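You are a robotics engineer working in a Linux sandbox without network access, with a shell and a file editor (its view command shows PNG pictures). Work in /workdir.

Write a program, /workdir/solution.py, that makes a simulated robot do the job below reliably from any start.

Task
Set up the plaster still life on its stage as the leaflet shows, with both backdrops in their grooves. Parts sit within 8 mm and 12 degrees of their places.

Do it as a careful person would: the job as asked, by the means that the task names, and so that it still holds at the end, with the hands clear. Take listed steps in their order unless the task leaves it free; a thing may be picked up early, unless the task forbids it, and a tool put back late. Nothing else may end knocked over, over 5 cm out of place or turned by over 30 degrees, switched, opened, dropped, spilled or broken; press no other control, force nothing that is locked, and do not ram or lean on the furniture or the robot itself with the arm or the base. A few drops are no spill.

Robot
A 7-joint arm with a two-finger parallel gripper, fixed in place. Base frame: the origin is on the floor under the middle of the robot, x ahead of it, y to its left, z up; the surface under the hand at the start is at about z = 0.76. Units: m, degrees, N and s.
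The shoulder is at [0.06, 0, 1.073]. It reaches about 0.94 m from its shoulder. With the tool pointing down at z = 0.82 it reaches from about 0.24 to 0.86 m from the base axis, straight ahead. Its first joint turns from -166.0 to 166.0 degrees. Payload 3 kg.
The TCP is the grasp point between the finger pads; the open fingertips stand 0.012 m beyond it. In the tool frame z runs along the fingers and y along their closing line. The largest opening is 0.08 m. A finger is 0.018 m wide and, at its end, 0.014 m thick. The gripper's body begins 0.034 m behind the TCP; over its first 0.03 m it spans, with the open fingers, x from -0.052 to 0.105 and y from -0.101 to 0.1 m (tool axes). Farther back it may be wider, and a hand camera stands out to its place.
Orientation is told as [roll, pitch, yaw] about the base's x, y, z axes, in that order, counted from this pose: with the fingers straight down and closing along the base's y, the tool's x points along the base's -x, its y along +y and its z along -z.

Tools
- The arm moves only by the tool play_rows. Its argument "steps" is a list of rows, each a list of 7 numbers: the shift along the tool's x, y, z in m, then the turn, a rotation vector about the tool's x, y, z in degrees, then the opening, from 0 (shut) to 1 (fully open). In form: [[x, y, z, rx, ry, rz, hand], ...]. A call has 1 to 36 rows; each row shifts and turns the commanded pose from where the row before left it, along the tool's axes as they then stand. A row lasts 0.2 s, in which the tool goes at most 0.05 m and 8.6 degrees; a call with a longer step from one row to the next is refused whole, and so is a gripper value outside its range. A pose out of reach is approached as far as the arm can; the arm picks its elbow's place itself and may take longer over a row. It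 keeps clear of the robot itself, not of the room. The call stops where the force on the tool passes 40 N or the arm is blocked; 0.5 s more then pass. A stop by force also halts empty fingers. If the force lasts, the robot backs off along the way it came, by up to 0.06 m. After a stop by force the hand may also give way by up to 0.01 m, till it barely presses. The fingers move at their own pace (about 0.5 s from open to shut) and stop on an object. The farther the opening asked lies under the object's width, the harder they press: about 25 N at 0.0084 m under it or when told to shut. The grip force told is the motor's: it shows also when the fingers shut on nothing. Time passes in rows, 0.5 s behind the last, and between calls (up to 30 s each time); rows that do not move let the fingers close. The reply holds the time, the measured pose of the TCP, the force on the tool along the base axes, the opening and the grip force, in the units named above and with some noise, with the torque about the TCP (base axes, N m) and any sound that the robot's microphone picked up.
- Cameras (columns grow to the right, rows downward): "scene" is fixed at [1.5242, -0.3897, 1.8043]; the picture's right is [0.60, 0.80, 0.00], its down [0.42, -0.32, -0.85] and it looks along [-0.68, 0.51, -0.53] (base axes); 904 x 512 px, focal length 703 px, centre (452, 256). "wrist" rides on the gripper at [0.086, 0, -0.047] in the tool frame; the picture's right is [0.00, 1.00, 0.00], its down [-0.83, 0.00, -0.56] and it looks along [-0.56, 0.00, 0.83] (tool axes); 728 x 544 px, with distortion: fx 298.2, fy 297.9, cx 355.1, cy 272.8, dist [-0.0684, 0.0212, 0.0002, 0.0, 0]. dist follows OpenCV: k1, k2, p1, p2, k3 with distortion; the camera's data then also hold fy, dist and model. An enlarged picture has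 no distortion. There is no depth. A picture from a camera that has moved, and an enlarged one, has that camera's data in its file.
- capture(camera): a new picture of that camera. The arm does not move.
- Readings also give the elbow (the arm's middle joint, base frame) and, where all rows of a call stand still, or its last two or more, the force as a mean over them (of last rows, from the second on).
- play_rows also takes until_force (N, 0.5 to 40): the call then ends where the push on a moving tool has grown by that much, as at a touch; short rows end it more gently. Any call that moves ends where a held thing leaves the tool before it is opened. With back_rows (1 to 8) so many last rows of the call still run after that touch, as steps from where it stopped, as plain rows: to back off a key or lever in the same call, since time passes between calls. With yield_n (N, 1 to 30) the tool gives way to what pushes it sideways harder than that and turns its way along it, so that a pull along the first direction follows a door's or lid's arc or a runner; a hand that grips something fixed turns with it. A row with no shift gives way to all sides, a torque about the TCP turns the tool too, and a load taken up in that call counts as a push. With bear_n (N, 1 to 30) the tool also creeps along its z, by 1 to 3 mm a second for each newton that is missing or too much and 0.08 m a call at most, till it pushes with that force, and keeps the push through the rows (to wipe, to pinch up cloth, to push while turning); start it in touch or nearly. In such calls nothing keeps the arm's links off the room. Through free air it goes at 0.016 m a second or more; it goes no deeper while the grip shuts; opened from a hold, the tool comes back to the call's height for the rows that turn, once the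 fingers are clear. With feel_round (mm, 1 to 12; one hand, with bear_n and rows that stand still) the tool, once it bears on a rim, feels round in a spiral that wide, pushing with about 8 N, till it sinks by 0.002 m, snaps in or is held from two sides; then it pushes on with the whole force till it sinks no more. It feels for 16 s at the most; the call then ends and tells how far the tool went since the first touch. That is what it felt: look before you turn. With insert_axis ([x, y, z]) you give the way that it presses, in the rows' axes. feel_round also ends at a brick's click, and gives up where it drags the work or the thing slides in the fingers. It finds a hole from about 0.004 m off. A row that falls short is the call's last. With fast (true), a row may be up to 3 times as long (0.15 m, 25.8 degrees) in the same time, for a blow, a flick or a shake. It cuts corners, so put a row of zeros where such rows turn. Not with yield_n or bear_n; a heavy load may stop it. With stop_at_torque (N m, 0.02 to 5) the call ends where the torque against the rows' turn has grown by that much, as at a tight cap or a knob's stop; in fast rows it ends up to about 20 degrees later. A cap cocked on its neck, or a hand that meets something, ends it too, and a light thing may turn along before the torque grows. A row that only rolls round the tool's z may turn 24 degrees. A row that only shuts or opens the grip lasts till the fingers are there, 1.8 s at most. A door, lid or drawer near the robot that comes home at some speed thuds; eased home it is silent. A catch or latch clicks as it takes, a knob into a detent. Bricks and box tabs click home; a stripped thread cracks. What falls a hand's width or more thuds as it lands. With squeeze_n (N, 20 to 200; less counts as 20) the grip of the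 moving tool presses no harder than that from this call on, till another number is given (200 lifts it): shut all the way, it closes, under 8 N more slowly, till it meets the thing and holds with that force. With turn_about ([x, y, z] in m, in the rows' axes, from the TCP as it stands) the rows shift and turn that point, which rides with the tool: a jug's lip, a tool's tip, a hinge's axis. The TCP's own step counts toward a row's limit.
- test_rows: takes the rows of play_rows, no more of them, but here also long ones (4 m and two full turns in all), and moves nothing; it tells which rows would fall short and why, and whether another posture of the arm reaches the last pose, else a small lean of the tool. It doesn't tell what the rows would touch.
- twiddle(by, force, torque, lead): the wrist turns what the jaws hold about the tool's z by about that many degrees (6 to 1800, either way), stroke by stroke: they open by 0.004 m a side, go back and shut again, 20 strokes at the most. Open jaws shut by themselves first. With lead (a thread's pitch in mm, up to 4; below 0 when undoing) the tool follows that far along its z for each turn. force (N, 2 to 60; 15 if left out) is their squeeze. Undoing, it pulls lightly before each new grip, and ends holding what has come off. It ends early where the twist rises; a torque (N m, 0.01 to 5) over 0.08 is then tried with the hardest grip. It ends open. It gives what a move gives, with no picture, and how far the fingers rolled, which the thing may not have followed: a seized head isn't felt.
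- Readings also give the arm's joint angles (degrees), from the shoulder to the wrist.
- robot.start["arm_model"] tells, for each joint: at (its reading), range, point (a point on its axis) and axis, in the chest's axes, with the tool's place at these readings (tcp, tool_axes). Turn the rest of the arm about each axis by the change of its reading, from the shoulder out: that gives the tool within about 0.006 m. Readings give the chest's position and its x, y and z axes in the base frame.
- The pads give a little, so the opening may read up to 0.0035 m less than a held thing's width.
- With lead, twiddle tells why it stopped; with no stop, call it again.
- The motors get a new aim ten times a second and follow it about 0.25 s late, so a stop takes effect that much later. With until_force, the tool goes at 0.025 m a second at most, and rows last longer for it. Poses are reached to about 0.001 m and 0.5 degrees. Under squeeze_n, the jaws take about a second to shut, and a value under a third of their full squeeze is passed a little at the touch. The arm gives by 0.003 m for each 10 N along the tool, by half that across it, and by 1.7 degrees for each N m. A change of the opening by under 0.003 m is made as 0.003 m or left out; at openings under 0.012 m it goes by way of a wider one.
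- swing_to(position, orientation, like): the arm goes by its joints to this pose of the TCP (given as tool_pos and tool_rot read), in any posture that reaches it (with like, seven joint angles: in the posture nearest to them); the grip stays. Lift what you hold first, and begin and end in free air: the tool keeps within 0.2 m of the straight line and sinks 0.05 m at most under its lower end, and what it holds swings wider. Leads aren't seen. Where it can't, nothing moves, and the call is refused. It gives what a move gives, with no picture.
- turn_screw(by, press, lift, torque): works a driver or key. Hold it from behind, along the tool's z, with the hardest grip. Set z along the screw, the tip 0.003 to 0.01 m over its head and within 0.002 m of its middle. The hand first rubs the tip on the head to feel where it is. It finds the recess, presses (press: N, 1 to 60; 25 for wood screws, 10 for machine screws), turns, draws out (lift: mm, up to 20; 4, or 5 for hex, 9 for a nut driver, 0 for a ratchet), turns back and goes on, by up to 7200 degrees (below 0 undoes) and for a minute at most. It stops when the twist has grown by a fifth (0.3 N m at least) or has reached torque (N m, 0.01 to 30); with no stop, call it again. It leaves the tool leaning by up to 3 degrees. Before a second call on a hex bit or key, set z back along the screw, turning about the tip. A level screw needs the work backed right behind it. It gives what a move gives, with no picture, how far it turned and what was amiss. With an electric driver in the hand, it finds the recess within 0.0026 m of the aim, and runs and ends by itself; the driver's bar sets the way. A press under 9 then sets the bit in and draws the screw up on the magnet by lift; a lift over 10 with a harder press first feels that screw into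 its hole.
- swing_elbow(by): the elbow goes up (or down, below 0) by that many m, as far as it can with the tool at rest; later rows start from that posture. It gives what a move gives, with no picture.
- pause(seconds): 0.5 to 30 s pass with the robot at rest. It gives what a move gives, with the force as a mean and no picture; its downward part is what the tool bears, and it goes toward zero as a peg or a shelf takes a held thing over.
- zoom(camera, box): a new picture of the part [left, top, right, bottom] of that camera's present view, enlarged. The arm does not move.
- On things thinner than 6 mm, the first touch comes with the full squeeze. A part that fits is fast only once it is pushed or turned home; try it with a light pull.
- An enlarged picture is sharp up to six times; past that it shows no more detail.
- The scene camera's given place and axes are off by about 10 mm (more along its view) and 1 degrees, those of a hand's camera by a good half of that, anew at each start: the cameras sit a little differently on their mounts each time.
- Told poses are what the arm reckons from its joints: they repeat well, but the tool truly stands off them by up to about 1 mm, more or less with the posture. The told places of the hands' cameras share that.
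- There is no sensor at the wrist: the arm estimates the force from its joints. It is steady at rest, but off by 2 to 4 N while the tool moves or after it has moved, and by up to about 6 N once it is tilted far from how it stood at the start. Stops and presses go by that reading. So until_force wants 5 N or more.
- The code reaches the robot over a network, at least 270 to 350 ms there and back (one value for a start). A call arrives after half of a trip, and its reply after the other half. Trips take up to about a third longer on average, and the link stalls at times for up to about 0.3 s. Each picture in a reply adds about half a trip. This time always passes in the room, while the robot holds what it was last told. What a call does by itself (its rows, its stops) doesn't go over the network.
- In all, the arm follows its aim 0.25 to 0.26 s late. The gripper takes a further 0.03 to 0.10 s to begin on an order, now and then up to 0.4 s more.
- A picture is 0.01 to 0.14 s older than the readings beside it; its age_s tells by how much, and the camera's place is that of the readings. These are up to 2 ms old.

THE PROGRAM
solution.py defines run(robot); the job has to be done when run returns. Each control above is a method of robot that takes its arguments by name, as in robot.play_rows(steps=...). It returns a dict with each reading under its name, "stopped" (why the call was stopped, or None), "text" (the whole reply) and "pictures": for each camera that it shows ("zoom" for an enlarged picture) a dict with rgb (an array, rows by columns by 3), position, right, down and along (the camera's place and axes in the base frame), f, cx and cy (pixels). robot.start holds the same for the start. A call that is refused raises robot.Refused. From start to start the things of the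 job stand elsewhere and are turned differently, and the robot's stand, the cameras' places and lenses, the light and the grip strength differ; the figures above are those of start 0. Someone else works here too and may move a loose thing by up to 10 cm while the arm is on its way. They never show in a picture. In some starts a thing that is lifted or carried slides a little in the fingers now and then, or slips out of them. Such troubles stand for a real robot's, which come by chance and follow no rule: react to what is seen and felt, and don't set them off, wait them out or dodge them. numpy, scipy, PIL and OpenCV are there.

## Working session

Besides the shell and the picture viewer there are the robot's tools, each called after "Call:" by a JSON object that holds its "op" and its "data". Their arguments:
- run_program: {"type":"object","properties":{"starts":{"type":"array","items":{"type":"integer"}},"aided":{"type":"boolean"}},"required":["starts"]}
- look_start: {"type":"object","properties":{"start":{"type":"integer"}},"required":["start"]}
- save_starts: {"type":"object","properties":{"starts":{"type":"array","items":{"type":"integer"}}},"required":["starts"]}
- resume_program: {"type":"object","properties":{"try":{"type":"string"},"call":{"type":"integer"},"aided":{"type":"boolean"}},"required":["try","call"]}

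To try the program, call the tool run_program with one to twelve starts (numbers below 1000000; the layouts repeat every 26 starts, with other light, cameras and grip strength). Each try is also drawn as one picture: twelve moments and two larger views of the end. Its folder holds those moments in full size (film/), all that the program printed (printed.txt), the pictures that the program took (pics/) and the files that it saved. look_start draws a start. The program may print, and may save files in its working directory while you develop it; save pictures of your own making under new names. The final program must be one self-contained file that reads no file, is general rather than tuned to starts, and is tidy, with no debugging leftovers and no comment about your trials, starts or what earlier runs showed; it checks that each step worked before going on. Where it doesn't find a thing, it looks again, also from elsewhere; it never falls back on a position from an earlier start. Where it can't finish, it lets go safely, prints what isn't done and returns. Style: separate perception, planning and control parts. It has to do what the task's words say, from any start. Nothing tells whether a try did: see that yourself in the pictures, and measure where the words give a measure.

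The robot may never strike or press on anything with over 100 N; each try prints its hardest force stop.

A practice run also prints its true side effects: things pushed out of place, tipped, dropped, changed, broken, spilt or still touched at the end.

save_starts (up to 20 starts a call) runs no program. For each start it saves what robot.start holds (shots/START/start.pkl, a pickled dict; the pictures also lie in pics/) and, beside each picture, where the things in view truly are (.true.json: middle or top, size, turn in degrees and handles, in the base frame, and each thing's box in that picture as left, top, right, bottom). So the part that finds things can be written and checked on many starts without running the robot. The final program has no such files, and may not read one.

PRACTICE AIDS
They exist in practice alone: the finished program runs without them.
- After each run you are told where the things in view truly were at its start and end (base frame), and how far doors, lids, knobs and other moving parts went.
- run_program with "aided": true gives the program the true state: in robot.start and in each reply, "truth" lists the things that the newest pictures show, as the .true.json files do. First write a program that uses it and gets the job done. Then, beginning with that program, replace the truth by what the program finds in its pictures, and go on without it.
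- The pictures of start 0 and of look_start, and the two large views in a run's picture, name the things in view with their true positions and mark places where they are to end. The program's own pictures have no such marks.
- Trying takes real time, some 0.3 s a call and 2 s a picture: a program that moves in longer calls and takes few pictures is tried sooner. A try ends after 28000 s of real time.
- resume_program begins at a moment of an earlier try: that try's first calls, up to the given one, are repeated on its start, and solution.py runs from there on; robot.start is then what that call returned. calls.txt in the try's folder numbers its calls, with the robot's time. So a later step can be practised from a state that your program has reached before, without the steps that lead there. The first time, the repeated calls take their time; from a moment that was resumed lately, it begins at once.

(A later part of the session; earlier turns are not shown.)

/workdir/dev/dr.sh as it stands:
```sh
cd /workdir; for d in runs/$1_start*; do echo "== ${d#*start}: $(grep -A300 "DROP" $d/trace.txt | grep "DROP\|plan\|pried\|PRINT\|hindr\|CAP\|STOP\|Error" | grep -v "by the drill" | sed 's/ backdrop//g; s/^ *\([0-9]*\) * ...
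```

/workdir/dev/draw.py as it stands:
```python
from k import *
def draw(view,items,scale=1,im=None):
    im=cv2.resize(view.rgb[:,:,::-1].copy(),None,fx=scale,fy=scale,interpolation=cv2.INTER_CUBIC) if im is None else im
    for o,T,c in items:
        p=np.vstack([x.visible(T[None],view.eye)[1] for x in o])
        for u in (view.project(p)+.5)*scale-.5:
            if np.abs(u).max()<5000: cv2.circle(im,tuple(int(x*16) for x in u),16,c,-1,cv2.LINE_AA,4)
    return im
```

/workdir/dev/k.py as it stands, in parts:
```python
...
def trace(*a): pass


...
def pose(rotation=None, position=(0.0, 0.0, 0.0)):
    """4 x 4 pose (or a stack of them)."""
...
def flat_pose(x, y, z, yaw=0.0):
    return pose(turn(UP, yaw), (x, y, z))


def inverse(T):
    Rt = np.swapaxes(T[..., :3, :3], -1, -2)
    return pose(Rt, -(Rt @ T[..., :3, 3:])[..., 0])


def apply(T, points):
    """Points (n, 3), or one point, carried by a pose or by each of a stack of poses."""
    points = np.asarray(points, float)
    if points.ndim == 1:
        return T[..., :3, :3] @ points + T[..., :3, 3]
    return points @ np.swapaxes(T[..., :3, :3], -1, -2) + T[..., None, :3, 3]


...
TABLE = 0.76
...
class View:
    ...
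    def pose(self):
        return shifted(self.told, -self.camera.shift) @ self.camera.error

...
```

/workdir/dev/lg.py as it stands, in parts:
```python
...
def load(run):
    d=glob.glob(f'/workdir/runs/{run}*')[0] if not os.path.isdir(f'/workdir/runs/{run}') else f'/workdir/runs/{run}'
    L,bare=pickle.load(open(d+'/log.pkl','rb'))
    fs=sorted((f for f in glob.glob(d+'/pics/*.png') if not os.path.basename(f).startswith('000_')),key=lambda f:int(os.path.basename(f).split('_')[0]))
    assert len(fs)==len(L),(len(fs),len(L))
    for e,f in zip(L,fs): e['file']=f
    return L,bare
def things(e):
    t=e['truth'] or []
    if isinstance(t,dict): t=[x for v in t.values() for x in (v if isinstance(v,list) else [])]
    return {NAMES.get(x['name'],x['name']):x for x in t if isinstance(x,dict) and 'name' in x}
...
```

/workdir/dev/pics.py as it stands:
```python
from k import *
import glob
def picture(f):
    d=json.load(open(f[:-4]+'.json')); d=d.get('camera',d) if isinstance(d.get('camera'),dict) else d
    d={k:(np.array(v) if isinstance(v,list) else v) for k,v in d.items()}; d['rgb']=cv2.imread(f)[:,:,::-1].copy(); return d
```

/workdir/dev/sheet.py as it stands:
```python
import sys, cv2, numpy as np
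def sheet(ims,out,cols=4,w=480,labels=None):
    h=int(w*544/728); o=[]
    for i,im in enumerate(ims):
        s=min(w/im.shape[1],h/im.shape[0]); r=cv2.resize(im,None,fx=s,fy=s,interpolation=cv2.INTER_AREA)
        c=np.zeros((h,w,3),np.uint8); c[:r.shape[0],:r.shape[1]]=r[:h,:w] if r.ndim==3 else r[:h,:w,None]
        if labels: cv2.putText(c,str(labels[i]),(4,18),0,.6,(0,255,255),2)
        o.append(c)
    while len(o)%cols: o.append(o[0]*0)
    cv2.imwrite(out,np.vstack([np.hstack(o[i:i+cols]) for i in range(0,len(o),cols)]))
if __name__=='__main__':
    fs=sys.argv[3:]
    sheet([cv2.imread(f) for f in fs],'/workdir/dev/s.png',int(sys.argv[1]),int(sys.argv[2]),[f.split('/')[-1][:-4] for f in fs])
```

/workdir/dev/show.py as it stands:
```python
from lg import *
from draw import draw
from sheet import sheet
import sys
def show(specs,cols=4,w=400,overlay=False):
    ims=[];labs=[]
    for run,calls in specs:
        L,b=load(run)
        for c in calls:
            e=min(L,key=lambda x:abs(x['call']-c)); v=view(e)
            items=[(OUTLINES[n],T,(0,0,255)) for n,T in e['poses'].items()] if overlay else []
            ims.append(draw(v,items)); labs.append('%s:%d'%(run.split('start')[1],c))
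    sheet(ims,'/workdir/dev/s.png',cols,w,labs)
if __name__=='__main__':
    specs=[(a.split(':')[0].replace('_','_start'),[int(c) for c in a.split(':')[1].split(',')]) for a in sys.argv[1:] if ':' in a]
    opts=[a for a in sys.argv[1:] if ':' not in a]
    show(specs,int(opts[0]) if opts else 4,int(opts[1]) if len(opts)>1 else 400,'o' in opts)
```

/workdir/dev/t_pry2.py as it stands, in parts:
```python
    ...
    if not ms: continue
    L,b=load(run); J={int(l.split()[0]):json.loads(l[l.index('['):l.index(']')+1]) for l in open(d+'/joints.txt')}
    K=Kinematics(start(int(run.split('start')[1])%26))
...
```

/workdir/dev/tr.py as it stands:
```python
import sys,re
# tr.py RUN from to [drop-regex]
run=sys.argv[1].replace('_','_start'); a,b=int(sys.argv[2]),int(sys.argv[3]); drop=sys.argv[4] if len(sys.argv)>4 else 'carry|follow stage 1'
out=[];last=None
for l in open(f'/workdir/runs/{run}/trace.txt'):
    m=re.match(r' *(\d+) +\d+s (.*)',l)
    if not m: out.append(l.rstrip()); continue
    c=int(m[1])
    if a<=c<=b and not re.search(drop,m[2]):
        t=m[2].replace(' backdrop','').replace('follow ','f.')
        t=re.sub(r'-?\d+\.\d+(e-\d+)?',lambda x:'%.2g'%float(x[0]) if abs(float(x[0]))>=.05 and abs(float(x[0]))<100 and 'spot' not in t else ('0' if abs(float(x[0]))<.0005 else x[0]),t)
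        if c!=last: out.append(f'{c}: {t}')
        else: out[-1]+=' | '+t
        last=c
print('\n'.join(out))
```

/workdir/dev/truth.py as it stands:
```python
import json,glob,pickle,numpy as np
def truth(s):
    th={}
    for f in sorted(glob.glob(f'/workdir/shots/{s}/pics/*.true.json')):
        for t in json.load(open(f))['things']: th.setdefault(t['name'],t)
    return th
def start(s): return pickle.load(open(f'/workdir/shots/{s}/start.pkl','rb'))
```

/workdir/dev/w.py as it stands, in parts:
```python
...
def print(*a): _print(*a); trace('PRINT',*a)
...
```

Call:
{"op": "run_program", "data": {"starts": [78,80,81,82,84,85,86,87,88,89,90,93], "aided": true}}

```text
start 78: the program ran to its end; ended at 1128 s after 427 calls; force stops 0; side effects: sl tube was dropped, not set down; sl cube was dropped, not set down; picture: runs/036_start78/film.png
truly, at the start (base frame, m): still-life stage middle [0.625, 0.501, 0.769], turned -75.0 degrees; wide backdrop middle [0.122, 0.567, 0.834], turned 6.0 degrees; narrow backdrop middle [0.248, 0.542, 0.834], turned 6.0 degrees; plaster cube middle [0.175, 0.434, 0.8], turned -19.0 degrees; plaster tube middle [0.017, 0.511, 0.81], turned 66.0 degrees; plaster cone middle [-0.044, 0.396, 0.771], turned 87.0 degrees; plaster ball middle [0.267, 0.448, 0.798], turned 104.0 degrees; plaster prism middle [0.139, 0.511, 0.802], turned -5.0 degrees; cast board middle [0.175, 0.496, 0.768], turned 6.0 degrees
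truly, at the end (base frame, m): still-life stage middle [0.618, 0.496, 0.769], turned -75.0 degrees; wide backdrop middle [0.695, 0.507, 0.836], turned 105.0 degrees; narrow backdrop middle [0.589, 0.603, 0.836], turned 15.0 degrees; plaster cube middle [0.627, 0.547, 0.802], turned -135.0 degrees; plaster tube middle [0.663, 0.442, 0.812], turned -104.0 degrees; plaster cone middle [0.629, 0.546, 0.866], turned 124.0 degrees; plaster ball middle [0.663, 0.442, 0.864], turned 145.0 degrees; plaster prism middle [0.578, 0.472, 0.804], turned 46.0 degrees; cast board middle [0.175, 0.496, 0.768], turned 6.0 degrees; still-life leaflet middle [0.268, 0.74, 0.893], turned 0.0 degrees
truly, parts that move: plain ear cup turns from 0 (shut) to 95 (open) degrees: 0 at the start, 0 to 0 on the way, 0 at the end; sharpener crank turns from 0 (shut) to 360 (open) degrees: 0 at the start, 0 to 0 on the way, 0 at the end; keyed ear cup turns from 0 (shut) to 95 (open) degrees: 0 at the start, 0 to 0 on the way, 0 at the end; headphones power key slides from 0 (shut) to 1 (open) mm: -0 at the start, -0 to -0 on the way, -0 at the end; eraser case lid turns from 0 (shut) to 120 (open) degrees: -0 at the start, -0 to -0 on the way, -0 at the end
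Setback: the cube is not where it was.
Setback: the arm was stopped: cube dropped by the drill.
Setback: the arm was stopped: tube dropped by the drill.
Setback: the arm was stopped: ball dropped by the drill.
Setback: the arm was stopped: prism dropped by the drill.
The still life is set up.

start 80: the program ran to its end; ended at 972 s after 403 calls; force stops 0; side effects: none; picture: runs/036_start80/film.png
truly, at the start (base frame, m): still-life stage middle [0.44, 0.637, 0.769], turned -89.0 degrees; wide backdrop middle [-0.057, 0.733, 0.834], turned -4.0 degrees; narrow backdrop middle [0.063, 0.688, 0.834], turned -4.0 degrees; plaster cube middle [-0.013, 0.533, 0.792], turned -103.0 degrees; plaster tube middle [0.128, 0.736, 0.81], turned 69.0 degrees; plaster cone middle [-0.049, 0.67, 0.816], turned 169.0 degrees; plaster ball middle [0.1, 0.599, 0.795], turned -4.0 degrees; plaster prism middle [-0.156, 0.67, 0.802], turned 96.0 degrees; cast board middle [-0.017, 0.654, 0.768], turned -4.0 degrees
truly, at the end (base frame, m): still-life stage middle [0.44, 0.635, 0.769], turned -90.0 degrees; wide backdrop middle [0.51, 0.628, 0.836], turned -90.0 degrees; narrow backdrop middle [0.439, 0.746, 0.836], turned -180.0 degrees; plaster cube middle [0.462, 0.682, 0.802], turned 120.0 degrees; plaster tube middle [0.469, 0.572, 0.812], turned 116.0 degrees; plaster cone middle [0.463, 0.682, 0.866], turned 113.0 degrees; plaster ball middle [0.469, 0.572, 0.864], turned -29.0 degrees; plaster prism middle [0.396, 0.623, 0.804], turned 24.0 degrees; plain ear cup middle [0.651, 0.88, 0.801], turned to 0.0 degrees (shut 0.0, open 95.0); folding headphones middle [0.638, 0.918, 0.784], turned 0.0 degrees
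truly, parts that move: plain ear cup turns from 0 (shut) to 95 (open) degrees: 0 at the start, 0 to 0 on the way, 0 at the end; sharpener crank turns from 0 (shut) to 360 (open) degrees: 0 at the start, 0 to 0 on the way, 0 at the end; keyed ear cup turns from 0 (shut) to 95 (open) degrees: 0 at the start, 0 to 0 on the way, 0 at the end; eraser case lid turns from 0 (shut) to 120 (open) degrees: -0 at the start, -0 to -0 on the way, -0 at the end
Setback: the arm was stopped: cube dropped by the drill.
Setback: the arm was stopped: cone dropped by the drill.
Setback: the arm was stopped: ball dropped by the drill.
Setback: the prism is not where it was.
Setback: the arm was stopped: prism dropped by the drill.
Setback: the arm was stopped: stopped in row 11: the held thing left the tool; the commanded pose is now the measured one.
The still life is set up.

start 81: the program ran to its end; ended at 974 s after 386 calls; force stops 0; side effects: sl cube was dropped, not set down; sl prism was dropped, not set down; sl tube was dropped, not set down; picture: runs/036_start81/film.png
truly, at the start (base frame, m): still-life stage middle [0.517, 0.643, 0.769], turned 11.0 degrees; wide backdrop middle [0.123, 0.704, 0.834], turned -5.0 degrees; narrow backdrop middle [0.242, 0.656, 0.834], turned -5.0 degrees; plaster cube middle [0.117, 0.575, 0.8], turned -5.0 degrees; plaster tube middle [-0.044, 0.664, 0.78], turned -95.0 degrees; plaster cone middle [0.032, 0.55, 0.816], turned -129.0 degrees; plaster ball middle [0.384, 0.583, 0.782], turned -154.0 degrees; plaster prism middle [0.187, 0.543, 0.802], turned -125.0 degrees; cast board middle [0.161, 0.624, 0.768], turned -5.0 degrees
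truly, at the end (base frame, m): still-life stage middle [0.516, 0.641, 0.769], turned 12.0 degrees; wide backdrop middle [0.509, 0.715, 0.836], turned 12.0 degrees; narrow backdrop middle [0.409, 0.62, 0.836], turned -78.0 degrees; plaster cube middle [0.465, 0.653, 0.802], turned -48.0 degrees; plaster tube middle [0.572, 0.683, 0.812], turned -173.0 degrees; plaster cone middle [0.465, 0.653, 0.866], turned -156.0 degrees; plaster ball middle [0.572, 0.683, 0.864], turned -23.0 degrees; plaster prism middle [0.538, 0.6, 0.804], turned -49.0 degrees; cast board middle [0.161, 0.624, 0.768], turned -5.0 degrees
truly, parts that move: sharpener crank turns from 0 (shut) to 360 (open) degrees: 0 at the start, 0 to 0 on the way, 0 at the end; eraser case lid turns from 0 (shut) to 120 (open) degrees: -0 at the start, -0 to -0 on the way, -0 at the end; plain ear cup turns from 0 (shut) to 95 (open) degrees: 0 at the start, 0 to 0 on the way, 0 at the end; keyed ear cup turns from 0 (shut) to 95 (open) degrees: 0 at the start, 0 to 0 on the way, 0 at the end; headphones power key slides from 0 (shut) to 1 (open) mm: -0 at the start, -0 to -0 on the way, -0 at the end
Setback: the arm was stopped: cube dropped by the drill.
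Setback: the arm was stopped: tube dropped by the drill.
Setback: the arm was stopped: cone dropped by the drill.
Setback: the arm was stopped: prism dropped by the drill.
The still life is set up.

start 82: the program ran to its end; ended at 856 s after 326 calls; force stops 0; side effects: sl cone on the floor; picture: runs/036_start82/film.png
truly, at the start (base frame, m): still-life stage middle [0.404, 0.604, 0.769], turned -173.0 degrees; wide backdrop middle [-0.026, 0.698, 0.834], turned 0.0 degrees; narrow backdrop middle [0.097, 0.66, 0.834], turned 0.0 degrees; plaster cube middle [-0.022, 0.538, 0.8], turned -4.0 degrees; plaster tube middle [0.212, 0.485, 0.78], turned 41.0 degrees; plaster cone middle [0.108, 0.491, 0.805], turned -177.0 degrees; plaster ball middle [0.25, 0.614, 0.782], turned 84.0 degrees; plaster prism middle [-0.198, 0.521, 0.781], turned -71.0 degrees; cast board middle [0.019, 0.622, 0.768], turned 0.0 degrees; still-life leaflet middle [0.118, 0.84, 0.893], turned 0.0 degrees
truly, at the end (base frame, m): still-life stage middle [0.404, 0.603, 0.769], turned -174.0 degrees; wide backdrop middle [0.404, 0.526, 0.836], turned 6.0 degrees; narrow backdrop middle [0.514, 0.616, 0.836], turned 96.0 degrees; plaster cube middle [0.454, 0.588, 0.802], turned 36.0 degrees; plaster tube middle [0.344, 0.569, 0.812], turned 94.0 degrees; plaster ball middle [0.25, 0.614, 0.782], turned 84.0 degrees; plaster prism middle [-0.198, 0.521, 0.781], turned -71.0 degrees; sharpener crank middle [-0.237, 0.85, 0.811], turned to 0.0 degrees (shut 0.0, open 360.0); cast board middle [0.019, 0.621, 0.768], turned 0.0 degrees
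truly, parts that move: sharpener crank turns from 0 (shut) to 360 (open) degrees: 0 at the start, 0 to 0 on the way, 0 at the end; eraser case lid turns from 0 (shut) to 120 (open) degrees: -0 at the start, -0 to -0 on the way, -0 at the end; plain ear cup turns from 0 (shut) to 95 (open) degrees: 0 at the start, 0 to 0 on the way, 0 at the end; keyed ear cup turns from 0 (shut) to 95 (open) degrees: 0 at the start, 0 to 0 on the way, 0 at the end
Setback: the arm was stopped: tube dropped by the drill.
Setback: the arm was stopped: stopped in row 23: the held thing left the tool; the commanded pose is now the measured one.
Setback: the cone could not be made out.
Setback: the cone could not be made out.
Setback: the cone could not be made out.
Setback: the cone could not be made out.
Setback: the cone could not be made out.
Not done: cone, ball, prism.

start 84: the program ran to its end; ended at 863 s after 352 calls; force stops 0; side effects: none; picture: runs/036_start84/film.png
truly, at the start (base frame, m): still-life stage middle [0.636, 0.064, 0.769], turned -129.0 degrees; wide backdrop middle [0.446, 0.404, 0.834], turned -46.0 degrees; narrow backdrop middle [0.505, 0.29, 0.834], turned -46.0 degrees; plaster cube middle [0.4, 0.328, 0.8], turned -128.0 degrees; plaster tube middle [0.349, 0.412, 0.81], turned -46.0 degrees; plaster cone middle [0.287, 0.379, 0.816], turned 71.0 degrees; plaster ball middle [0.45, 0.256, 0.798], turned 123.0 degrees; plaster prism middle [0.334, 0.191, 0.781], turned 135.0 degrees; still-life leaflet middle [0.642, 0.405, 0.893], turned -45.0 degrees; cast board middle [0.423, 0.319, 0.768], turned -46.0 degrees
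truly, at the end (base frame, m): still-life stage middle [0.638, 0.064, 0.769], turned -130.0 degrees; wide backdrop middle [0.687, 0.013, 0.836], turned -130.0 degrees; narrow backdrop middle [0.705, 0.144, 0.836], turned -40.0 degrees; plaster cube middle [0.685, 0.086, 0.802], turned 170.0 degrees; plaster tube middle [0.621, -0.002, 0.812], turned 94.0 degrees; plaster cone middle [0.685, 0.087, 0.866], turned 13.0 degrees; plaster ball middle [0.621, -0.002, 0.864], turned 74.0 degrees; plaster prism middle [0.595, 0.084, 0.804], turned -129.0 degrees; still-life leaflet middle [0.642, 0.405, 0.893], turned -45.0 degrees; eraser case lid middle [0.896, 0.303, 0.787], turned to -0.0 degrees (shut 0.0, open 120.0); eraser case middle [0.898, 0.304, 0.773], turned -45.0 degrees; folding headphones middle [1.029, 0.058, 0.784], turned -45.0 degrees
truly, parts that move: eraser case lid turns from 0 (shut) to 120 (open) degrees: -0 at the start, -0 to -0 on the way, -0 at the end; sharpener crank turns from 0 (shut) to 360 (open) degrees: 0 at the start, 0 to 0 on the way, 0 at the end; plain ear cup turns from 0 (shut) to 95 (open) degrees: 0 at the start, 0 to 0 on the way, 0 at the end; keyed ear cup turns from 0 (shut) to 95 (open) degrees: 0 at the start, 0 to 0 on the way, 0 at the end
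Setback: the arm was stopped: tube dropped by the drill.
Setback: the arm was stopped: cone dropped by the drill.
Setback: the arm was stopped: ball dropped by the drill.
Setback: the arm was stopped: prism dropped by the drill.
The still life is set up.

start 85: the program ran to its end; ended at 1503 s after 499 calls; force stops 0; side effects: sl ball on the floor; picture: runs/036_start85/film.png
truly, at the start (base frame, m): still-life stage middle [0.54, 0.624, 0.769], turned 9.0 degrees; wide backdrop middle [0.124, 0.689, 0.834], turned -4.0 degrees; narrow backdrop middle [0.244, 0.642, 0.834], turned -4.0 degrees; plaster cube middle [0.059, 0.631, 0.8], turned 113.0 degrees; plaster tube middle [0.312, 0.724, 0.796], turned 68.0 degrees; plaster cone middle [0.008, 0.494, 0.806], turned 100.0 degrees; plaster ball middle [0.274, 0.54, 0.798], turned -91.0 degrees; plaster prism middle [0.193, 0.528, 0.802], turned 60.0 degrees
truly, at the end (base frame, m): still-life stage middle [0.552, 0.596, 0.769], turned 10.0 degrees; wide backdrop middle [0.546, 0.67, 0.836], turned 10.0 degrees; narrow backdrop middle [0.447, 0.577, 0.836], turned -80.0 degrees; plaster cube middle [0.502, 0.609, 0.802], turned 130.0 degrees; plaster tube middle [0.315, 0.722, 0.796], turned 62.0 degrees; plaster cone middle [0.008, 0.494, 0.806], turned 100.0 degrees; plaster prism middle [0.193, 0.527, 0.802], turned 60.0 degrees; still-life leaflet middle [0.268, 0.84, 0.893], turned 0.0 degrees; cast board middle [0.163, 0.609, 0.768], turned -4.0 degrees; eraser case lid middle [0.52, 0.947, 0.787], turned to -0.0 degrees (shut 0.0, open 120.0); eraser case middle [0.52, 0.95, 0.773], turned 0.0 degrees; white block eraser middle [0.43, 1.075, 0.77], turned 6.0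 degrees; ruler middle [0.3, 1.12, 0.761], turned 88.0 degrees; sharpener crank middle [-0.087, 0.85, 0.811], turned to 0.0 degrees (shut 0.0, open 360.0); wooden tool tray middle [0.47, 1.1, 0.769], turned 0.0 degrees; thin blending stump middle [0.47, 1.112, 0.768], turned 0.0 degrees
truly, parts that move: eraser case lid turns from 0 (shut) to 120 (open) degrees: -0 at the start, -0 to -0 on the way, -0 at the end; sharpener crank turns from 0 (shut) to 360 (open) degrees: 0 at the start, 0 to 0 on the way, 0 at the end; plain ear cup turns from 0 (shut) to 95 (open) degrees: 0 at the start, 0 to 0 on the way, 0 at the end; keyed ear cup turns from 0 (shut) to 95 (open) degrees: 0 at the start, 0 to 0 on the way, 0 at the end
Setback: the cube is not where it was.
Setback: the arm was stopped: cube dropped by the drill.
Setback: the ball could not be made out.
Setback: the ball could not be made out.
Setback: the ball could not be made out.
Setback: the arm was stopped: stopped in row 7: the held thing left the tool; the commanded pose is now the measured one.
Setback: the arm was stopped: tube dropped by the drill.

start 86: the program ran to its end; ended at 1503 s after 496 calls; force stops 0; side effects: none; picture: runs/036_start86/film.png
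truly, at the start (base frame, m): still-life stage middle [0.711, 0.096, 0.769], turned -51.0 degrees; wide backdrop middle [0.452, 0.48, 0.834], turned -45.0 degrees; narrow backdrop middle [0.512, 0.365, 0.834], turned -45.0 degrees; plaster cube middle [0.408, 0.332, 0.8], turned 116.0 degrees; plaster tube middle [0.385, 0.459, 0.81], turned 152.0 degrees; plaster cone middle [0.26, 0.386, 0.805], turned -167.0 degrees; plaster ball middle [0.489, 0.266, 0.798], turned 150.0 degrees; plaster prism middle [0.434, 0.168, 0.781], turned 136.0 degrees
truly, at the end (base frame, m): still-life stage middle [0.709, 0.097, 0.769], turned -50.0 degrees; wide backdrop middle [0.771, 0.138, 0.836], turned -50.0 degrees; narrow backdrop middle [0.642, 0.177, 0.836], turned -140.0 degrees; plaster cube middle [0.695, 0.148, 0.802], turned 70.0 degrees; plaster tube middle [0.769, 0.068, 0.812], turned -20.0 degrees; plaster cone middle [0.603, 0.196, 0.8], turned 152.0 degrees; plaster ball middle [0.488, 0.266, 0.798], turned 150.0 degrees; plaster prism middle [0.434, 0.168, 0.781], turned 136.0 degrees; still-life leaflet middle [0.642, 0.475, 0.893], turned -45.0 degrees; cast board middle [0.429, 0.393, 0.768], turned -45.0 degrees
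truly, parts that move: plain ear cup turns from 0 (shut) to 95 (open) degrees: 0 at the start, 0 to 0 on the way, 0 at the end; sharpener crank turns from 0 (shut) to 360 (open) degrees: 0 at the start, 0 to 0 on the way, 0 at the end; eraser case lid turns from 0 (shut) to 120 (open) degrees: -0 at the start, -0 to -0 on the way, -0 at the end; keyed ear cup turns from 0 (shut) to 95 (open) degrees: 0 at the start, 0 to 0 on the way, 0 at the end; headphones power key slides from 0 (shut) to 1 (open) mm: -0 at the start, -0 to -0 on the way, -0 at the end
Setback: the arm was stopped: cube dropped by the drill.
Setback: the arm was stopped: tube dropped by the drill.
Setback: the arm was stopped: stopped in row 22: the held thing left the tool; the commanded pose is now the measured one.
Setback: the arm was stopped: cone dropped by the drill.
Setback: the cone could not be made out.
Setback: the cone could not be made out.
Setback: the cone could not be made out.

start 87: the program ran to its end; ended at 798 s after 250 calls; force stops 0; side effects: sl tube on the floor; picture: runs/036_start87/film.png
truly, at the start (base frame, m): still-life stage middle [0.702, 0.054, 0.769], turned -29.0 degrees; wide backdrop middle [0.525, 0.387, 0.834], turned -48.0 degrees; narrow backdrop middle [0.579, 0.27, 0.834], turned -48.0 degrees; plaster cube middle [0.485, 0.346, 0.8], turned 33.0 degrees; plaster tube middle [0.37, 0.495, 0.78], turned 42.0 degrees; plaster cone middle [0.314, 0.318, 0.805], turned 138.0 degrees; plaster ball middle [0.408, 0.264, 0.798], turned 175.0 degrees; plaster prism middle [0.497, 0.245, 0.802], turned -48.0 degrees; cast board middle [0.499, 0.303, 0.768], turned -48.0 degrees
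truly, at the end (base frame, m): still-life stage middle [0.701, 0.055, 0.769], turned -29.0 degrees; wide backdrop middle [0.742, 0.113, 0.836], turned -29.0 degrees; narrow backdrop middle [0.603, 0.108, 0.836], turned 61.0 degrees; plaster cube middle [0.669, 0.096, 0.802], turned -88.0 degrees; plaster cone middle [0.314, 0.318, 0.805], turned 138.0 degrees; plaster ball middle [0.408, 0.264, 0.798], turned 175.0 degrees; plaster prism middle [0.497, 0.245, 0.802], turned -48.0 degrees
truly, parts that move: sharpener crank turns from 0 (shut) to 360 (open) degrees: 0 at the start, 0 to 0 on the way, 0 at the end; eraser case lid turns from 0 (shut) to 120 (open) degrees: -0 at the start, -0 to -0 on the way, -0 at the end; plain ear cup turns from 0 (shut) to 95 (open) degrees: 0 at the start, 0 to 0 on the way, 0 at the end; keyed ear cup turns from 0 (shut) to 95 (open) degrees: 0 at the start, 0 to 0 on the way, 0 at the end; headphones power key slides from 0 (shut) to 1 (open) mm: -0 at the start, -0 to -0 on the way, -0 at the end
Setback: the arm was stopped: stopped in row 13: the held thing left the tool; the commanded pose is now the measured one.
Gave up: the tube was not found.
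Not done: tube, cone, ball, prism.

start 88: the program ran to its end; ended at 1105 s after 365 calls; force stops 0; side effects: sl cone on the floor; sl ball on the floor; sl cube was dropped, not set down; sl tube was dropped, not set down; picture: runs/036_start88/film.png
truly, at the start (base frame, m): still-life stage middle [0.603, 0.556, 0.769], turned -5.0 degrees; wide backdrop middle [0.179, 0.606, 0.834], turned -3.0 degrees; narrow backdrop middle [0.3, 0.562, 0.834], turned -3.0 degrees; plaster cube middle [0.154, 0.444, 0.8], turned 27.0 degrees; plaster tube middle [0.066, 0.565, 0.81], turned 166.0 degrees; plaster cone middle [0.07, 0.469, 0.816], turned 73.0 degrees; plaster ball middle [0.162, 0.555, 0.798], turned 39.0 degrees; plaster prism middle [0.287, 0.502, 0.802], turned -146.0 degrees
truly, at the end (base frame, m): still-life stage middle [0.602, 0.555, 0.769], turned -4.0 degrees; wide backdrop middle [0.614, 0.625, 0.836], turned -4.0 degrees; narrow backdrop middle [0.494, 0.563, 0.836], turned 86.0 degrees; plaster cube middle [0.556, 0.579, 0.802], turned 103.0 degrees; plaster tube middle [0.666, 0.579, 0.812], turned -52.0 degrees; plaster cone middle [-0.001, 0.229, 0.057], turned -68.0 degrees; plaster prism middle [0.287, 0.501, 0.802], turned -146.0 degrees; sharpener crank middle [-0.037, 0.8, 0.811], turned to 0.0 degrees (shut 0.0, open 360.0); cast board middle [0.22, 0.528, 0.768], turned -3.0 degrees
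truly, parts that move: sharpener crank turns from 0 (shut) to 360 (open) degrees: 0 at the start, 0 to 0 on the way, 0 at the end; eraser case lid turns from 0 (shut) to 120 (open) degrees: -0 at the start, -0 to -0 on the way, -0 at the end; plain ear cup turns from 0 (shut) to 95 (open) degrees: 0 at the start, 0 to 0 on the way, 0 at the end; keyed ear cup turns from 0 (shut) to 95 (open) degrees: 0 at the start, 0 to 0 on the way, 0 at the end; headphones power key slides from 0 (shut) to 1 (open) mm: -0 at the start, -0 to -0 on the way, -0 at the end
Setback: the arm was stopped: cube dropped by the drill.
Setback: the arm was stopped: tube dropped by the drill.
Setback: the arm was stopped: cone dropped by the drill.
Gave up: the cone was not found.
Not done: cone, ball, prism.

start 89: the program ran to its end; ended at 873 s after 349 calls; force stops 0; side effects: none; picture: runs/036_start89/film.png
truly, at the start (base frame, m): still-life stage middle [0.655, 0.096, 0.769], turned 118.0 degrees; wide backdrop middle [0.429, 0.464, 0.834], turned -45.0 degrees; narrow backdrop middle [0.489, 0.35, 0.834], turned -45.0 degrees; plaster cube middle [0.269, 0.547, 0.784], turned -33.0 degrees; plaster tube middle [0.561, 0.341, 0.81], turned 120.0 degrees; plaster cone middle [0.315, 0.398, 0.816], turned 133.0 degrees; plaster ball middle [0.533, 0.191, 0.782], turned -100.0 degrees; plaster prism middle [0.377, 0.28, 0.802], turned 37.0 degrees
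truly, at the end (base frame, m): still-life stage middle [0.653, 0.097, 0.769], turned 117.0 degrees; wide backdrop middle [0.58, 0.069, 0.836], turned -63.0 degrees; narrow backdrop middle [0.701, 0.0, 0.836], turned -153.0 degrees; plaster cube middle [0.654, 0.046, 0.802], turned 102.0 degrees; plaster tube middle [0.6, 0.141, 0.812], turned 157.0 degrees; plaster cone middle [0.655, 0.045, 0.866], turned 84.0 degrees; plaster ball middle [0.6, 0.141, 0.864], turned -167.0 degrees; plaster prism middle [0.686, 0.127, 0.804], turned 117.0 degrees; still-life leaflet middle [0.642, 0.475, 0.893], turned -45.0 degrees; eraser case lid middle [0.896, 0.373, 0.787], turned to -0.0 degrees (shut 0.0, open 120.0); eraser case middle [0.898, 0.375, 0.773], turned -45.0 degrees; folding headphones middle [1.029, 0.128, 0.784], turned -45.0 degrees; plain ear cup middle [1.012, 0.092, 0.801], turned to 0.0 degrees (shut 0.0, open 95.0); keyed ear cup middle [1.062, 0.172, 0.8], turned to 0.0 degrees (shut 0.0, open 95.0)
truly, parts that move: sharpener crank turns from 0 (shut) to 360 (open) degrees: 0 at the start, 0 to 0 on the way, 0 at the end; eraser case lid turns from 0 (shut) to 120 (open) degrees: -0 at the start, -0 to -0 on the way, -0 at the end; plain ear cup turns from 0 (shut) to 95 (open) degrees: 0 at the start, 0 to 0 on the way, 0 at the end; keyed ear cup turns from 0 (shut) to 95 (open) degrees: 0 at the start, 0 to 0 on the way, 0 at the end
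Setback: the arm was stopped: stopped in row 5: the held thing left the tool; the commanded pose is now the measured one.
Setback: the arm was stopped: tube dropped by the drill.
Setback: the arm was stopped: cone dropped by the drill.
Setback: the arm was stopped: ball dropped by the drill.
Setback: the arm was stopped: prism dropped by the drill.
The still life is set up.

start 90: the program ran to its end; ended at 973 s after 320 calls; force stops 0; side effects: sl cone on the floor; sl tube was dropped, not set down; sl cube was dropped, not set down; picture: runs/036_start90/film.png
truly, at the start (base frame, m): still-life stage middle [0.767, 0.114, 0.769], turned -43.0 degrees; wide backdrop middle [0.471, 0.503, 0.834], turned -46.0 degrees; narrow backdrop middle [0.529, 0.388, 0.834], turned -46.0 degrees; plaster cube middle [0.398, 0.416, 0.8], turned 79.0 degrees; plaster tube middle [0.348, 0.529, 0.81], turned -11.0 degrees; plaster cone middle [0.29, 0.4, 0.805], turned -40.0 degrees; plaster ball middle [0.476, 0.283, 0.798], turned 8.0 degrees; plaster prism middle [0.447, 0.359, 0.802], turned -46.0 degrees
truly, at the end (base frame, m): still-life stage middle [0.767, 0.116, 0.769], turned -43.0 degrees; wide backdrop middle [0.823, 0.164, 0.836], turned -44.0 degrees; narrow backdrop middle [0.685, 0.192, 0.836], turned 47.0 degrees; plaster tube middle [0.83, 0.092, 0.812], turned 157.0 degrees; plaster ball middle [0.476, 0.283, 0.798], turned 8.0 degrees; plaster prism middle [0.447, 0.359, 0.802], turned -46.0 degrees; sharpener crank middle [0.433, 0.769, 0.811], turned to 0.0 degrees (shut 0.0, open 360.0); cast board middle [0.447, 0.417, 0.768], turned -46.0 degrees
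truly, parts that move: plain ear cup turns from 0 (shut) to 95 (open) degrees: 0 at the start, 0 to 0 on the way, 0 at the end; sharpener crank turns from 0 (shut) to 360 (open) degrees: 0 at the start, 0 to 0 on the way, 0 at the end; eraser case lid turns from 0 (shut) to 120 (open) degrees: -0 at the start, -0 to -0 on the way, -0 at the end; keyed ear cup turns from 0 (shut) to 95 (open) degrees: 0 at the start, 0 to 0 on the way, 0 at the end
Setback: the arm was stopped: cube dropped by the drill.
Setback: the arm was stopped: tube dropped by the drill.
Setback: the arm was stopped: cone dropped by the drill.
Gave up: the cone was not found.
Not done: cone, ball, prism.

start 93: the program ran to its end; ended at 1095 s after 439 calls; force stops 0; side effects: none; picture: runs/036_start93/film.png
truly, at the start (base frame, m): still-life stage middle [0.644, 0.083, 0.769], turned 149.0 degrees; wide backdrop middle [0.393, 0.452, 0.834], turned -42.0 degrees; narrow backdrop middle [0.459, 0.342, 0.834], turned -42.0 degrees; plaster cube middle [0.332, 0.248, 0.794], turned -180.0 degrees; plaster tube middle [0.509, 0.205, 0.781], turned 48.0 degrees; plaster cone middle [0.345, 0.412, 0.816], turned 60.0 degrees; plaster ball middle [0.299, 0.343, 0.798], turned 117.0 degrees; plaster prism middle [0.204, 0.406, 0.802], turned -59.0 degrees; cast board middle [0.375, 0.365, 0.768], turned -42.0 degrees; still-life leaflet middle [0.606, 0.44, 0.893], turned -45.0 degrees; shavings tray middle [0.425, 0.636, 0.783], turned -45.0 degrees
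truly, at the end (base frame, m): still-life stage middle [0.644, 0.083, 0.769], turned 149.0 degrees; wide backdrop middle [0.599, 0.024, 0.836], turned -31.0 degrees; narrow backdrop middle [0.739, 0.026, 0.836], turned -121.0 degrees; plaster cube middle [0.675, 0.04, 0.802], turned 95.0 degrees; plaster tube middle [0.576, 0.092, 0.812], turned 51.0 degrees; plaster cone middle [0.676, 0.039, 0.866], turned 6.0 degrees; plaster ball middle [0.576, 0.092, 0.864], turned 156.0 degrees; plaster prism middle [0.656, 0.128, 0.804], turned -151.0 degrees; plain ear cup middle [0.977, 0.056, 0.801], turned to 0.0 degrees (shut 0.0, open 95.0); folding headphones middle [0.994, 0.093, 0.784], turned -45.0 degrees; eraser case lid middle [0.861, 0.338, 0.787], turned to -0.0 degrees (shut 0.0, open 120.0); keyed ear cup middle [1.026, 0.137, 0.8], turned to 0.0 degrees (shut 0.0, open 95.0); eraser case middle [0.863, 0.34, 0.773], turned -45.0 degrees; still-life leaflet middle [0.606, 0.44, 0.893], turned -45.0 degrees
truly, parts that move: sharpener crank turns from 0 (shut) to 360 (open) degrees: 0 at the start, 0 to 0 on the way, 0 at the end; eraser case lid turns from 0 (shut) to 120 (open) degrees: -0 at the start, -0 to -0 on the way, -0 at the end; plain ear cup turns from 0 (shut) to 95 (open) degrees: 0 at the start, 0 to 0 on the way, 0 at the end; keyed ear cup turns from 0 (shut) to 95 (open) degrees: 0 at the start, 0 to 0 on the way, 0 at the end; headphones power key slides from 0 (shut) to 1 (open) mm: -0 at the start, -0 to -0 on the way, -0 at the end
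Setback: the arm was stopped: cube dropped by the drill.
Setback: the arm was stopped: tube dropped by the drill.
Setback: the arm was stopped: ball dropped by the drill.
Setback: the arm was stopped: prism dropped by the drill.
Setback: the arm was stopped: stopped in row 20: the held thing left the tool; the commanded pose is now the measured one.
Setback: the arm was stopped: stopped in row 7: the held thing left the tool; the commanded pose is now the measured one.
The still life is set up.
```

```bash
cd /workdir/dev; cat > d1.py <<'EOF'
from lg import *
from truth import start
import sys,re
rows=[]
for pre in sys.argv[1:]:
  for d in sorted(glob.glob(f'/workdir/runs/{pre}_*')):
    tr=open(d+'/trace.txt').read(); run=os.path.basename(d)
    ms=list(re.finditer(r'(\d+) +\d+s (DROP|STOP stopped in row \d+: the held|PRINT Setback: the \w+( backdrop)? slipped)',tr))
    if not ms: continue
    L,_=pickle.load(open(d+'/log.pkl','rb')); J={int(l.split()[0]):json.loads(l[l.rindex('['):]) for l in open(d+'/joints.txt')}
    lf=[things(e)['leaflet'] for e in L if 'leaflet' in things(e)][0]; F=inverse(flat_pose(*lf['centre'][:2],TABLE,lf['yaw'])@pose(None,(0,-0.07-0.29,0)))
    last=-9
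    for m in ms:
        call=int(m[1])
        if call-last<5: continue
        last=call
        n=re.findall(r's grip (\w+(?: backdrop)?)',tr[:m.start()])[-1]; p=apply(F,J[max(c for c in J if c<=call)])
        after=[things(e)[n] for e in L if call<e['call']<call+60 and n in things(e)]
        e=apply(F,after[0]['centre']) if after else None
        floor=e is None or e[2]<-0.1
        rows.append((n,run.replace('start',''),call,m[2][:4],p,e,floor))
for n,run,call,k,p,e,floor in sorted(rows,key=lambda r:(r[0],r[4][2])):
    print(n[:6].ljust(6),run.ljust(7),str(call).ljust(4),k,'at',(p*1000).round().astype(int),'FLOOR' if floor else ('-> %s moved %d'%((e*1000).round().astype(int),np.linalg.norm((e-p)[:2])*1000)))
EOF
python d1.py 016 017 020 023 036 | grep -v "^wide\|^narrow"
```

```text
Traceback (most recent call last):
  File "/workdir/dev/d1.py", line 10, in <module>
    L,_=pickle.load(open(d+'/log.pkl','rb')); J={int(l.split()[0]):json.loads(l[l.rindex('['):]) for l in open(d+'/joints.txt')}
                                                                                                          ~~~~^^^^^^^^^^^^^^^^^
FileNotFoundError: [Errno 2] No such file or directory: '/workdir/runs/016_start3/joints.txt'
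```

```bash
cd /workdir/dev; ls ../runs/*/joints.txt | cut -d/ -f3 | cut -c1-3 | uniq | tr '\n' ' '; sed -i 's/    if not ms: continue/    if not ms or not os.path.exists(d+"\/joints.txt"): continue/' d1.py; python d1.py 017 020 023 036
```

```text
023 024 025 026 027 028 029 030 031 032 033 034 035 036 ball   036_84  253  DROP at [-30 120 155] -> [-30 119  38] moved 0
ball   036_93  257  DROP at [-64  79 164] -> [-54  79  38] moved 9
ball   036_78  328  DROP at [ 66  68 165] -> [66 68 38] moved 0
ball   036_89  251  DROP at [163 120 167] -> [165 119  40] moved 2
ball   036_80  259  DROP at [284  46 167] -> [294  45  40] moved 10
cone   036_89  198  DROP at [-179   74  141] -> [-179   74   56] moved 0
cone   036_84  200  DROP at [-234   91  151] -> [-233   91   56] moved 1
cone   036_80  206  STOP at [-66 142 173] -> [-100  140   56] moved 33
cone   036_81  260  DROP at [-235   19  192] -> [-236   21   56] moved 1
cone   036_88  240  DROP at [-69  79 252] FLOOR
cone   036_86  247  DROP at [149 130 256] -> [170 135  40] moved 21
cone   036_90  228  DROP at [-75  43 257] FLOOR
cube   023_32  117  STOP at [-116  133   88] -> [-117  132   40] moved 1
cube   036_89  102  STOP at [298 143 102] -> [293 140  42] moved 5
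cube   036_86  99   DROP at [-68  91 113] -> [-65  91  40] moved 2
cube   036_80  104  DROP at [143  78 139] -> [140  46  24] moved 31
cube   036_93  102  DROP at [-17  47 141] -> [-18   9  24] moved 37
cube   036_81  133  DROP at [-151   45  147] -> [-151   45   40] moved 0
cube   036_78  143  DROP at [219 104 159] -> [220 106  24] moved 2
cube   036_85  428  STOP at [ 90 111 177] -> [80 92 24] moved 21
cube   036_88  102  DROP at [137  59 226] -> [88 59 31] moved 49
cube   036_90  101  DROP at [102  95 227] -> [107  95  24] moved 4
cube   036_85  190  DROP at [ 35  86 227] -> [ 91 110  24] moved 60
prism  023_31  257  STOP at [-68  53  93] -> [-67  52  42] moved 1
prism  036_93  364  STOP at [ 57 158 136] -> [125 151  26] moved 68
prism  036_80  334  DROP at [-232   79  136] -> [-229   79   42] moved 3
prism  036_80  359  STOP at [-124   82  136] -> [-120  113   37] moved 31
prism  036_78  381  DROP at [ 82 112 139] -> [160 113  21] moved 78
prism  036_84  306  DROP at [-173   94  140] -> [-49 106  37] moved 124
prism  036_93  310  DROP at [-29 108 141] -> [-37 176  37] moved 68
prism  036_93  395  STOP at [128 152 146] -> [ 97 167  26] moved 34
prism  036_89  304  DROP at [ 53  99 198] -> [141 159  26] moved 107
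prism  036_81  341  DROP at [-83  13 228] -> [-80  14  42] moved 3
tube   036_87  149  STOP at [-318  181   69] FLOOR
tube   036_85  495  DROP at [ 43 250  98] FLOOR
tube   036_93  175  DROP at [ 86 122 125] -> [107 122  21] moved 21
tube   036_86  172  DROP at [-171  163  139] -> [-169  163   50] moved 2
tube   036_82  182  STOP at [-25  91 151] -> [-43  96  37] moved 19
tube   036_82  157  DROP at [ 24  33 154] -> [134   9  21] moved 112
tube   023_31  179  STOP at [154  76 160] -> [156  72  52] moved 4
tube   036_89  145  DROP at [105 162 161] -> [105 156  34] moved 6
tube   036_78  216  DROP at [-222  129  181] -> [-220  127   50] moved 2
tube   036_84  148  DROP at [-91 132 182] -> [-86 132  50] moved 5
tube   036_81  206  DROP at [-191  139  244] -> [-191  138   37] moved 0
tube   023_33  179  STOP at [ 13 168 253] -> [ 86 231  21] moved 96
tube   036_88  176  DROP at [-13 140 253] -> [-16 129  50] moved 11
tube   036_86  195  STOP at [  7 156 254] -> [-37 109  37] moved 64
tube   036_90  174  DROP at [ 88 156 254] -> [185  40  21] moved 151
wide b 023_14  46   STOP at [-233  174  298] -> [-292  222   14] moved 75
```

```bash
cd /workdir/dev; python tr.py 036_86 245 330 'seat' | cut -c1-330; python show.py 036_86:252,254,256,258,260,262,264,266 4 450 o
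```

```text
245: grip cone 0.02 0.0214 [-1.,-0.9,-0.6]
246: carry 3.9 10 111
247: DROP cone 30 37 [0.58,0.21,1]
249: PRINT Setback: the arm was stopped: cone dropped by the drill.
258: f.stage 3 1.3 [2.6,0.6,0.] 0.66 | f.board 3 1.1 [1.7,2.,0.] 0.34 | f.wide 3 2 [0.,-0.,0.] 0 | f.narrow 3 1.9 [-0.,-0.,0.] 0 | f.cube 3 1.7 [-0.56,-1,0.] 0.13 | f.tube 3 1.5 [-1.7,-0.9,0.] 0 | f.cone 3 0.059 [-14,8.2,-4.7] 0.7 | f.prism 3 1.4 [0.5,2.1,0.4] 1.1 | spot prism 0.223 [0.693,0.146,0.825] | spot prism 0.385 [0.433,
262: f.cone 2 0.54 [-16,10,-11] 0.7 | spot ball 0.115 [0.692,0.149,0.842] | spot cone 0.33 [0.602,0.198,0.801] | spot cube 0 [0.598,0.06,0.864] | spot cube 0 [0.534,0.088,0.836]
268: f.stage 3 1.6 [-0.7,-1.6,0.] 0.1 | f.board 3 1.6 [-1.5,-1.9,0.] 0.12 | f.narrow 3 1.9 [-0.,-0.,0.] 0 | f.cube 3 2 [0.34,0.83,0.] 0.07 | f.tube 3 1.4 [0.24,0.95,0.] 0 | f.cone 3 0.2 [-12,7.6,-4.6] 0.29 | f.ball 3 1.9 [-0.2,0.2,1.6] 0 | f.prism 3 1.4 [-0.11,-0.66,0.47] 0.47 | spot prism 0.184 [0.693,0.146,0.82] | spot prism 0
272: f.cone 2 0.78 [0.75,0.34,0.31] 0.32 | spot ball 0.202 [0.687,0.287,0.795] | spot ball 0.0704 [0.488,0.259,0.804] | spot cube 0 [0.484,0.085,0.833] | spot cube 0 [0.669,0.114,0.855]
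278: f.stage 3 1.6 [-0.12,0.21,0.] 0.000765 | f.board 3 1.7 [-0.15,0.053,0.] 0.096 | f.narrow 3 1.7 [-0.,-0.,0.] 0 | f.cube 3 1.9 [0.13,-0.42,0.] 0.34 | f.tube 3 1.8 [0.33,-0.23,0.] 0 | f.cone 3 0.35 [-1.4,-0.8,-2.2] 2.8 | f.ball 3 2 [-0.39,-0.15,-0.25] 0 | f.prism 3 1.6 [-0.32,0.087,-0.95] 0.79 | spot prism 0.457 [0.432,0.17,0.
284: f.stage 3 1.2 [-0.27,-0.023,0.] 0.0249 | f.board 3 1.8 [0.8,1.9,0.] 0.22 | f.wide 3 2 [-0.,-0.,0.] 0 | f.narrow 3 2 [0.,-0.,0.] 0 | f.cube 3 1.7 [0.45,-0.2,0.] 0.64 | f.tube 3 1.5 [0.31,-0.45,0.] 0 | f.cone 3 0.43 [-0.52,0.58,-1.4] 0.35 | f.ball 3 1.9 [-0.34,-0.91,1.5] 0 | f.prism 3 1.4 [0.1,0.5,2.] 1.2 | spot prism 0.221 [
290: f.board 3 1.5 [-1.6,-2.8,0.] 0.2 | f.cone 3 1.4 [0.,-2.,0.8] 1.4 | f.ball 3 1.9 [1.1,0.5,-2.2] 0 | f.prism 3 1.2 [-0.47,-1.2,-0.94] 1.3
294: f.cone 2 0.83 [1.2,0.93,-0.3] 0.88 | spot cone 0.157 [0.487,0.177,0.826] | spot cube 0.0036 [0.567,0.095,0.847] | spot cone 0.033 [0.554,0.127,0.836] | spot cone 0.382 [0.604,0.197,0.802]
300: f.stage 3 1.4 [0.36,-0.36,0.] 0.18 | f.board 3 1.5 [1.6,1.2,0.] 0.14 | f.narrow 3 1.8 [-0.,-0.,0.] 0 | f.cube 3 1.6 [-0.38,-0.032,0.] 0.14 | f.cone 3 0.69 [0.5,1.9,-0.8] 1.4 | f.ball 3 1.8 [-0.94,0.81,-0.062] 0 | f.prism 3 1.5 [0.48,0.29,-1.3] 0.62 | spot prism 0.00604 [0.701,0.146,0.801] | spot prism 0.512 [0.432,0.169,0.7
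307: f.stage 3 1.4 [-0.12,0.71,0.] 0.07 | f.board 3 1.4 [-1.4,0.79,0.] 0.063 | f.wide 3 1.9 [0.,-0.,0.] 0 | f.narrow 3 2.1 [-0.,-0.,0.] 0 | f.cube 3 2.4 [0.26,0.12,0.] 0.045 | f.tube 3 1.6 [-0.091,-0.23,0.] 0 | f.ball 3 1.8 [0.47,-0.47,1] 0 | f.prism 3 1.1 [-0.5,0.5,2.6] 1.6 | spot prism 0.216 [0.695,0.147,0.808] | spot prism 0.
313: f.board 3 1.5 [1.1,-1.9,0.] 0.14 | f.narrow 3 2 [0.,0.,0.] 0 | f.cone 3 1.3 [0.97,0.26,-0.26] 0.94 | f.ball 3 1.9 [-0.088,-0.12,-0.73] 0 | f.prism 3 1.3 [1.1,-1.8,-2.4] 1.4
317: f.cone 2 0.38 [-0.1,2.9,-2.3] 2.2 | f.ball 2 1.6 [-0.37,0.93,1.4] 0 | spot cube 0 [0.479,0.243,0.866] | spot cube 0.0951 [0.479,0.111,0.8] | spot ball 0.067 [0.703,0.276,0.798] | spot prism 0.00599 [0.576,0.172,0.856]
323: f.stage 3 1.7 [0.27,-0.93,0.] 0.2 | f.board 3 1.7 [0.11,0.77,0.] 0.08 | f.narrow 3 1.9 [-0.,-0.,0.] 0 | f.cube 3 1.7 [-0.63,0.18,0.] 0.093 | f.cone 3 0.96 [-0.7,1.5,0.] 0.58 | f.ball 3 1.9 [0.29,-0.41,-1.2] 0 | f.prism 3 1.6 [-0.021,1.5,0.92] 0.33 | spot prism 0.463 [0.433,0.169,0.781] | spot cone 0.00888 [0.696,0.3,0.768] 
329: f.stage 3 1.3 [-0.51,1.1,0.] 0.081 | f.board 3 1.9 [-0.67,1.4,0.] 0.074 | f.wide 3 2 [0.,-0.,0.] 0 | f.narrow 3 1.9 [-0.,0.,0.] 0 | f.cube 3 2.2 [0.53,-0.53,0.] 0.12 | f.tube 3 1.4 [-0.2,0.19,0.] 0 | f.cone 3 1 [-0.6,2.3,-0.1] 0.99 | f.ball 3 2 [-0.19,-0.94,1.3] 0 | f.prism 3 1.3 [-1.4,0.59,1.1] 2.4 | PRINT Setback: the con
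```

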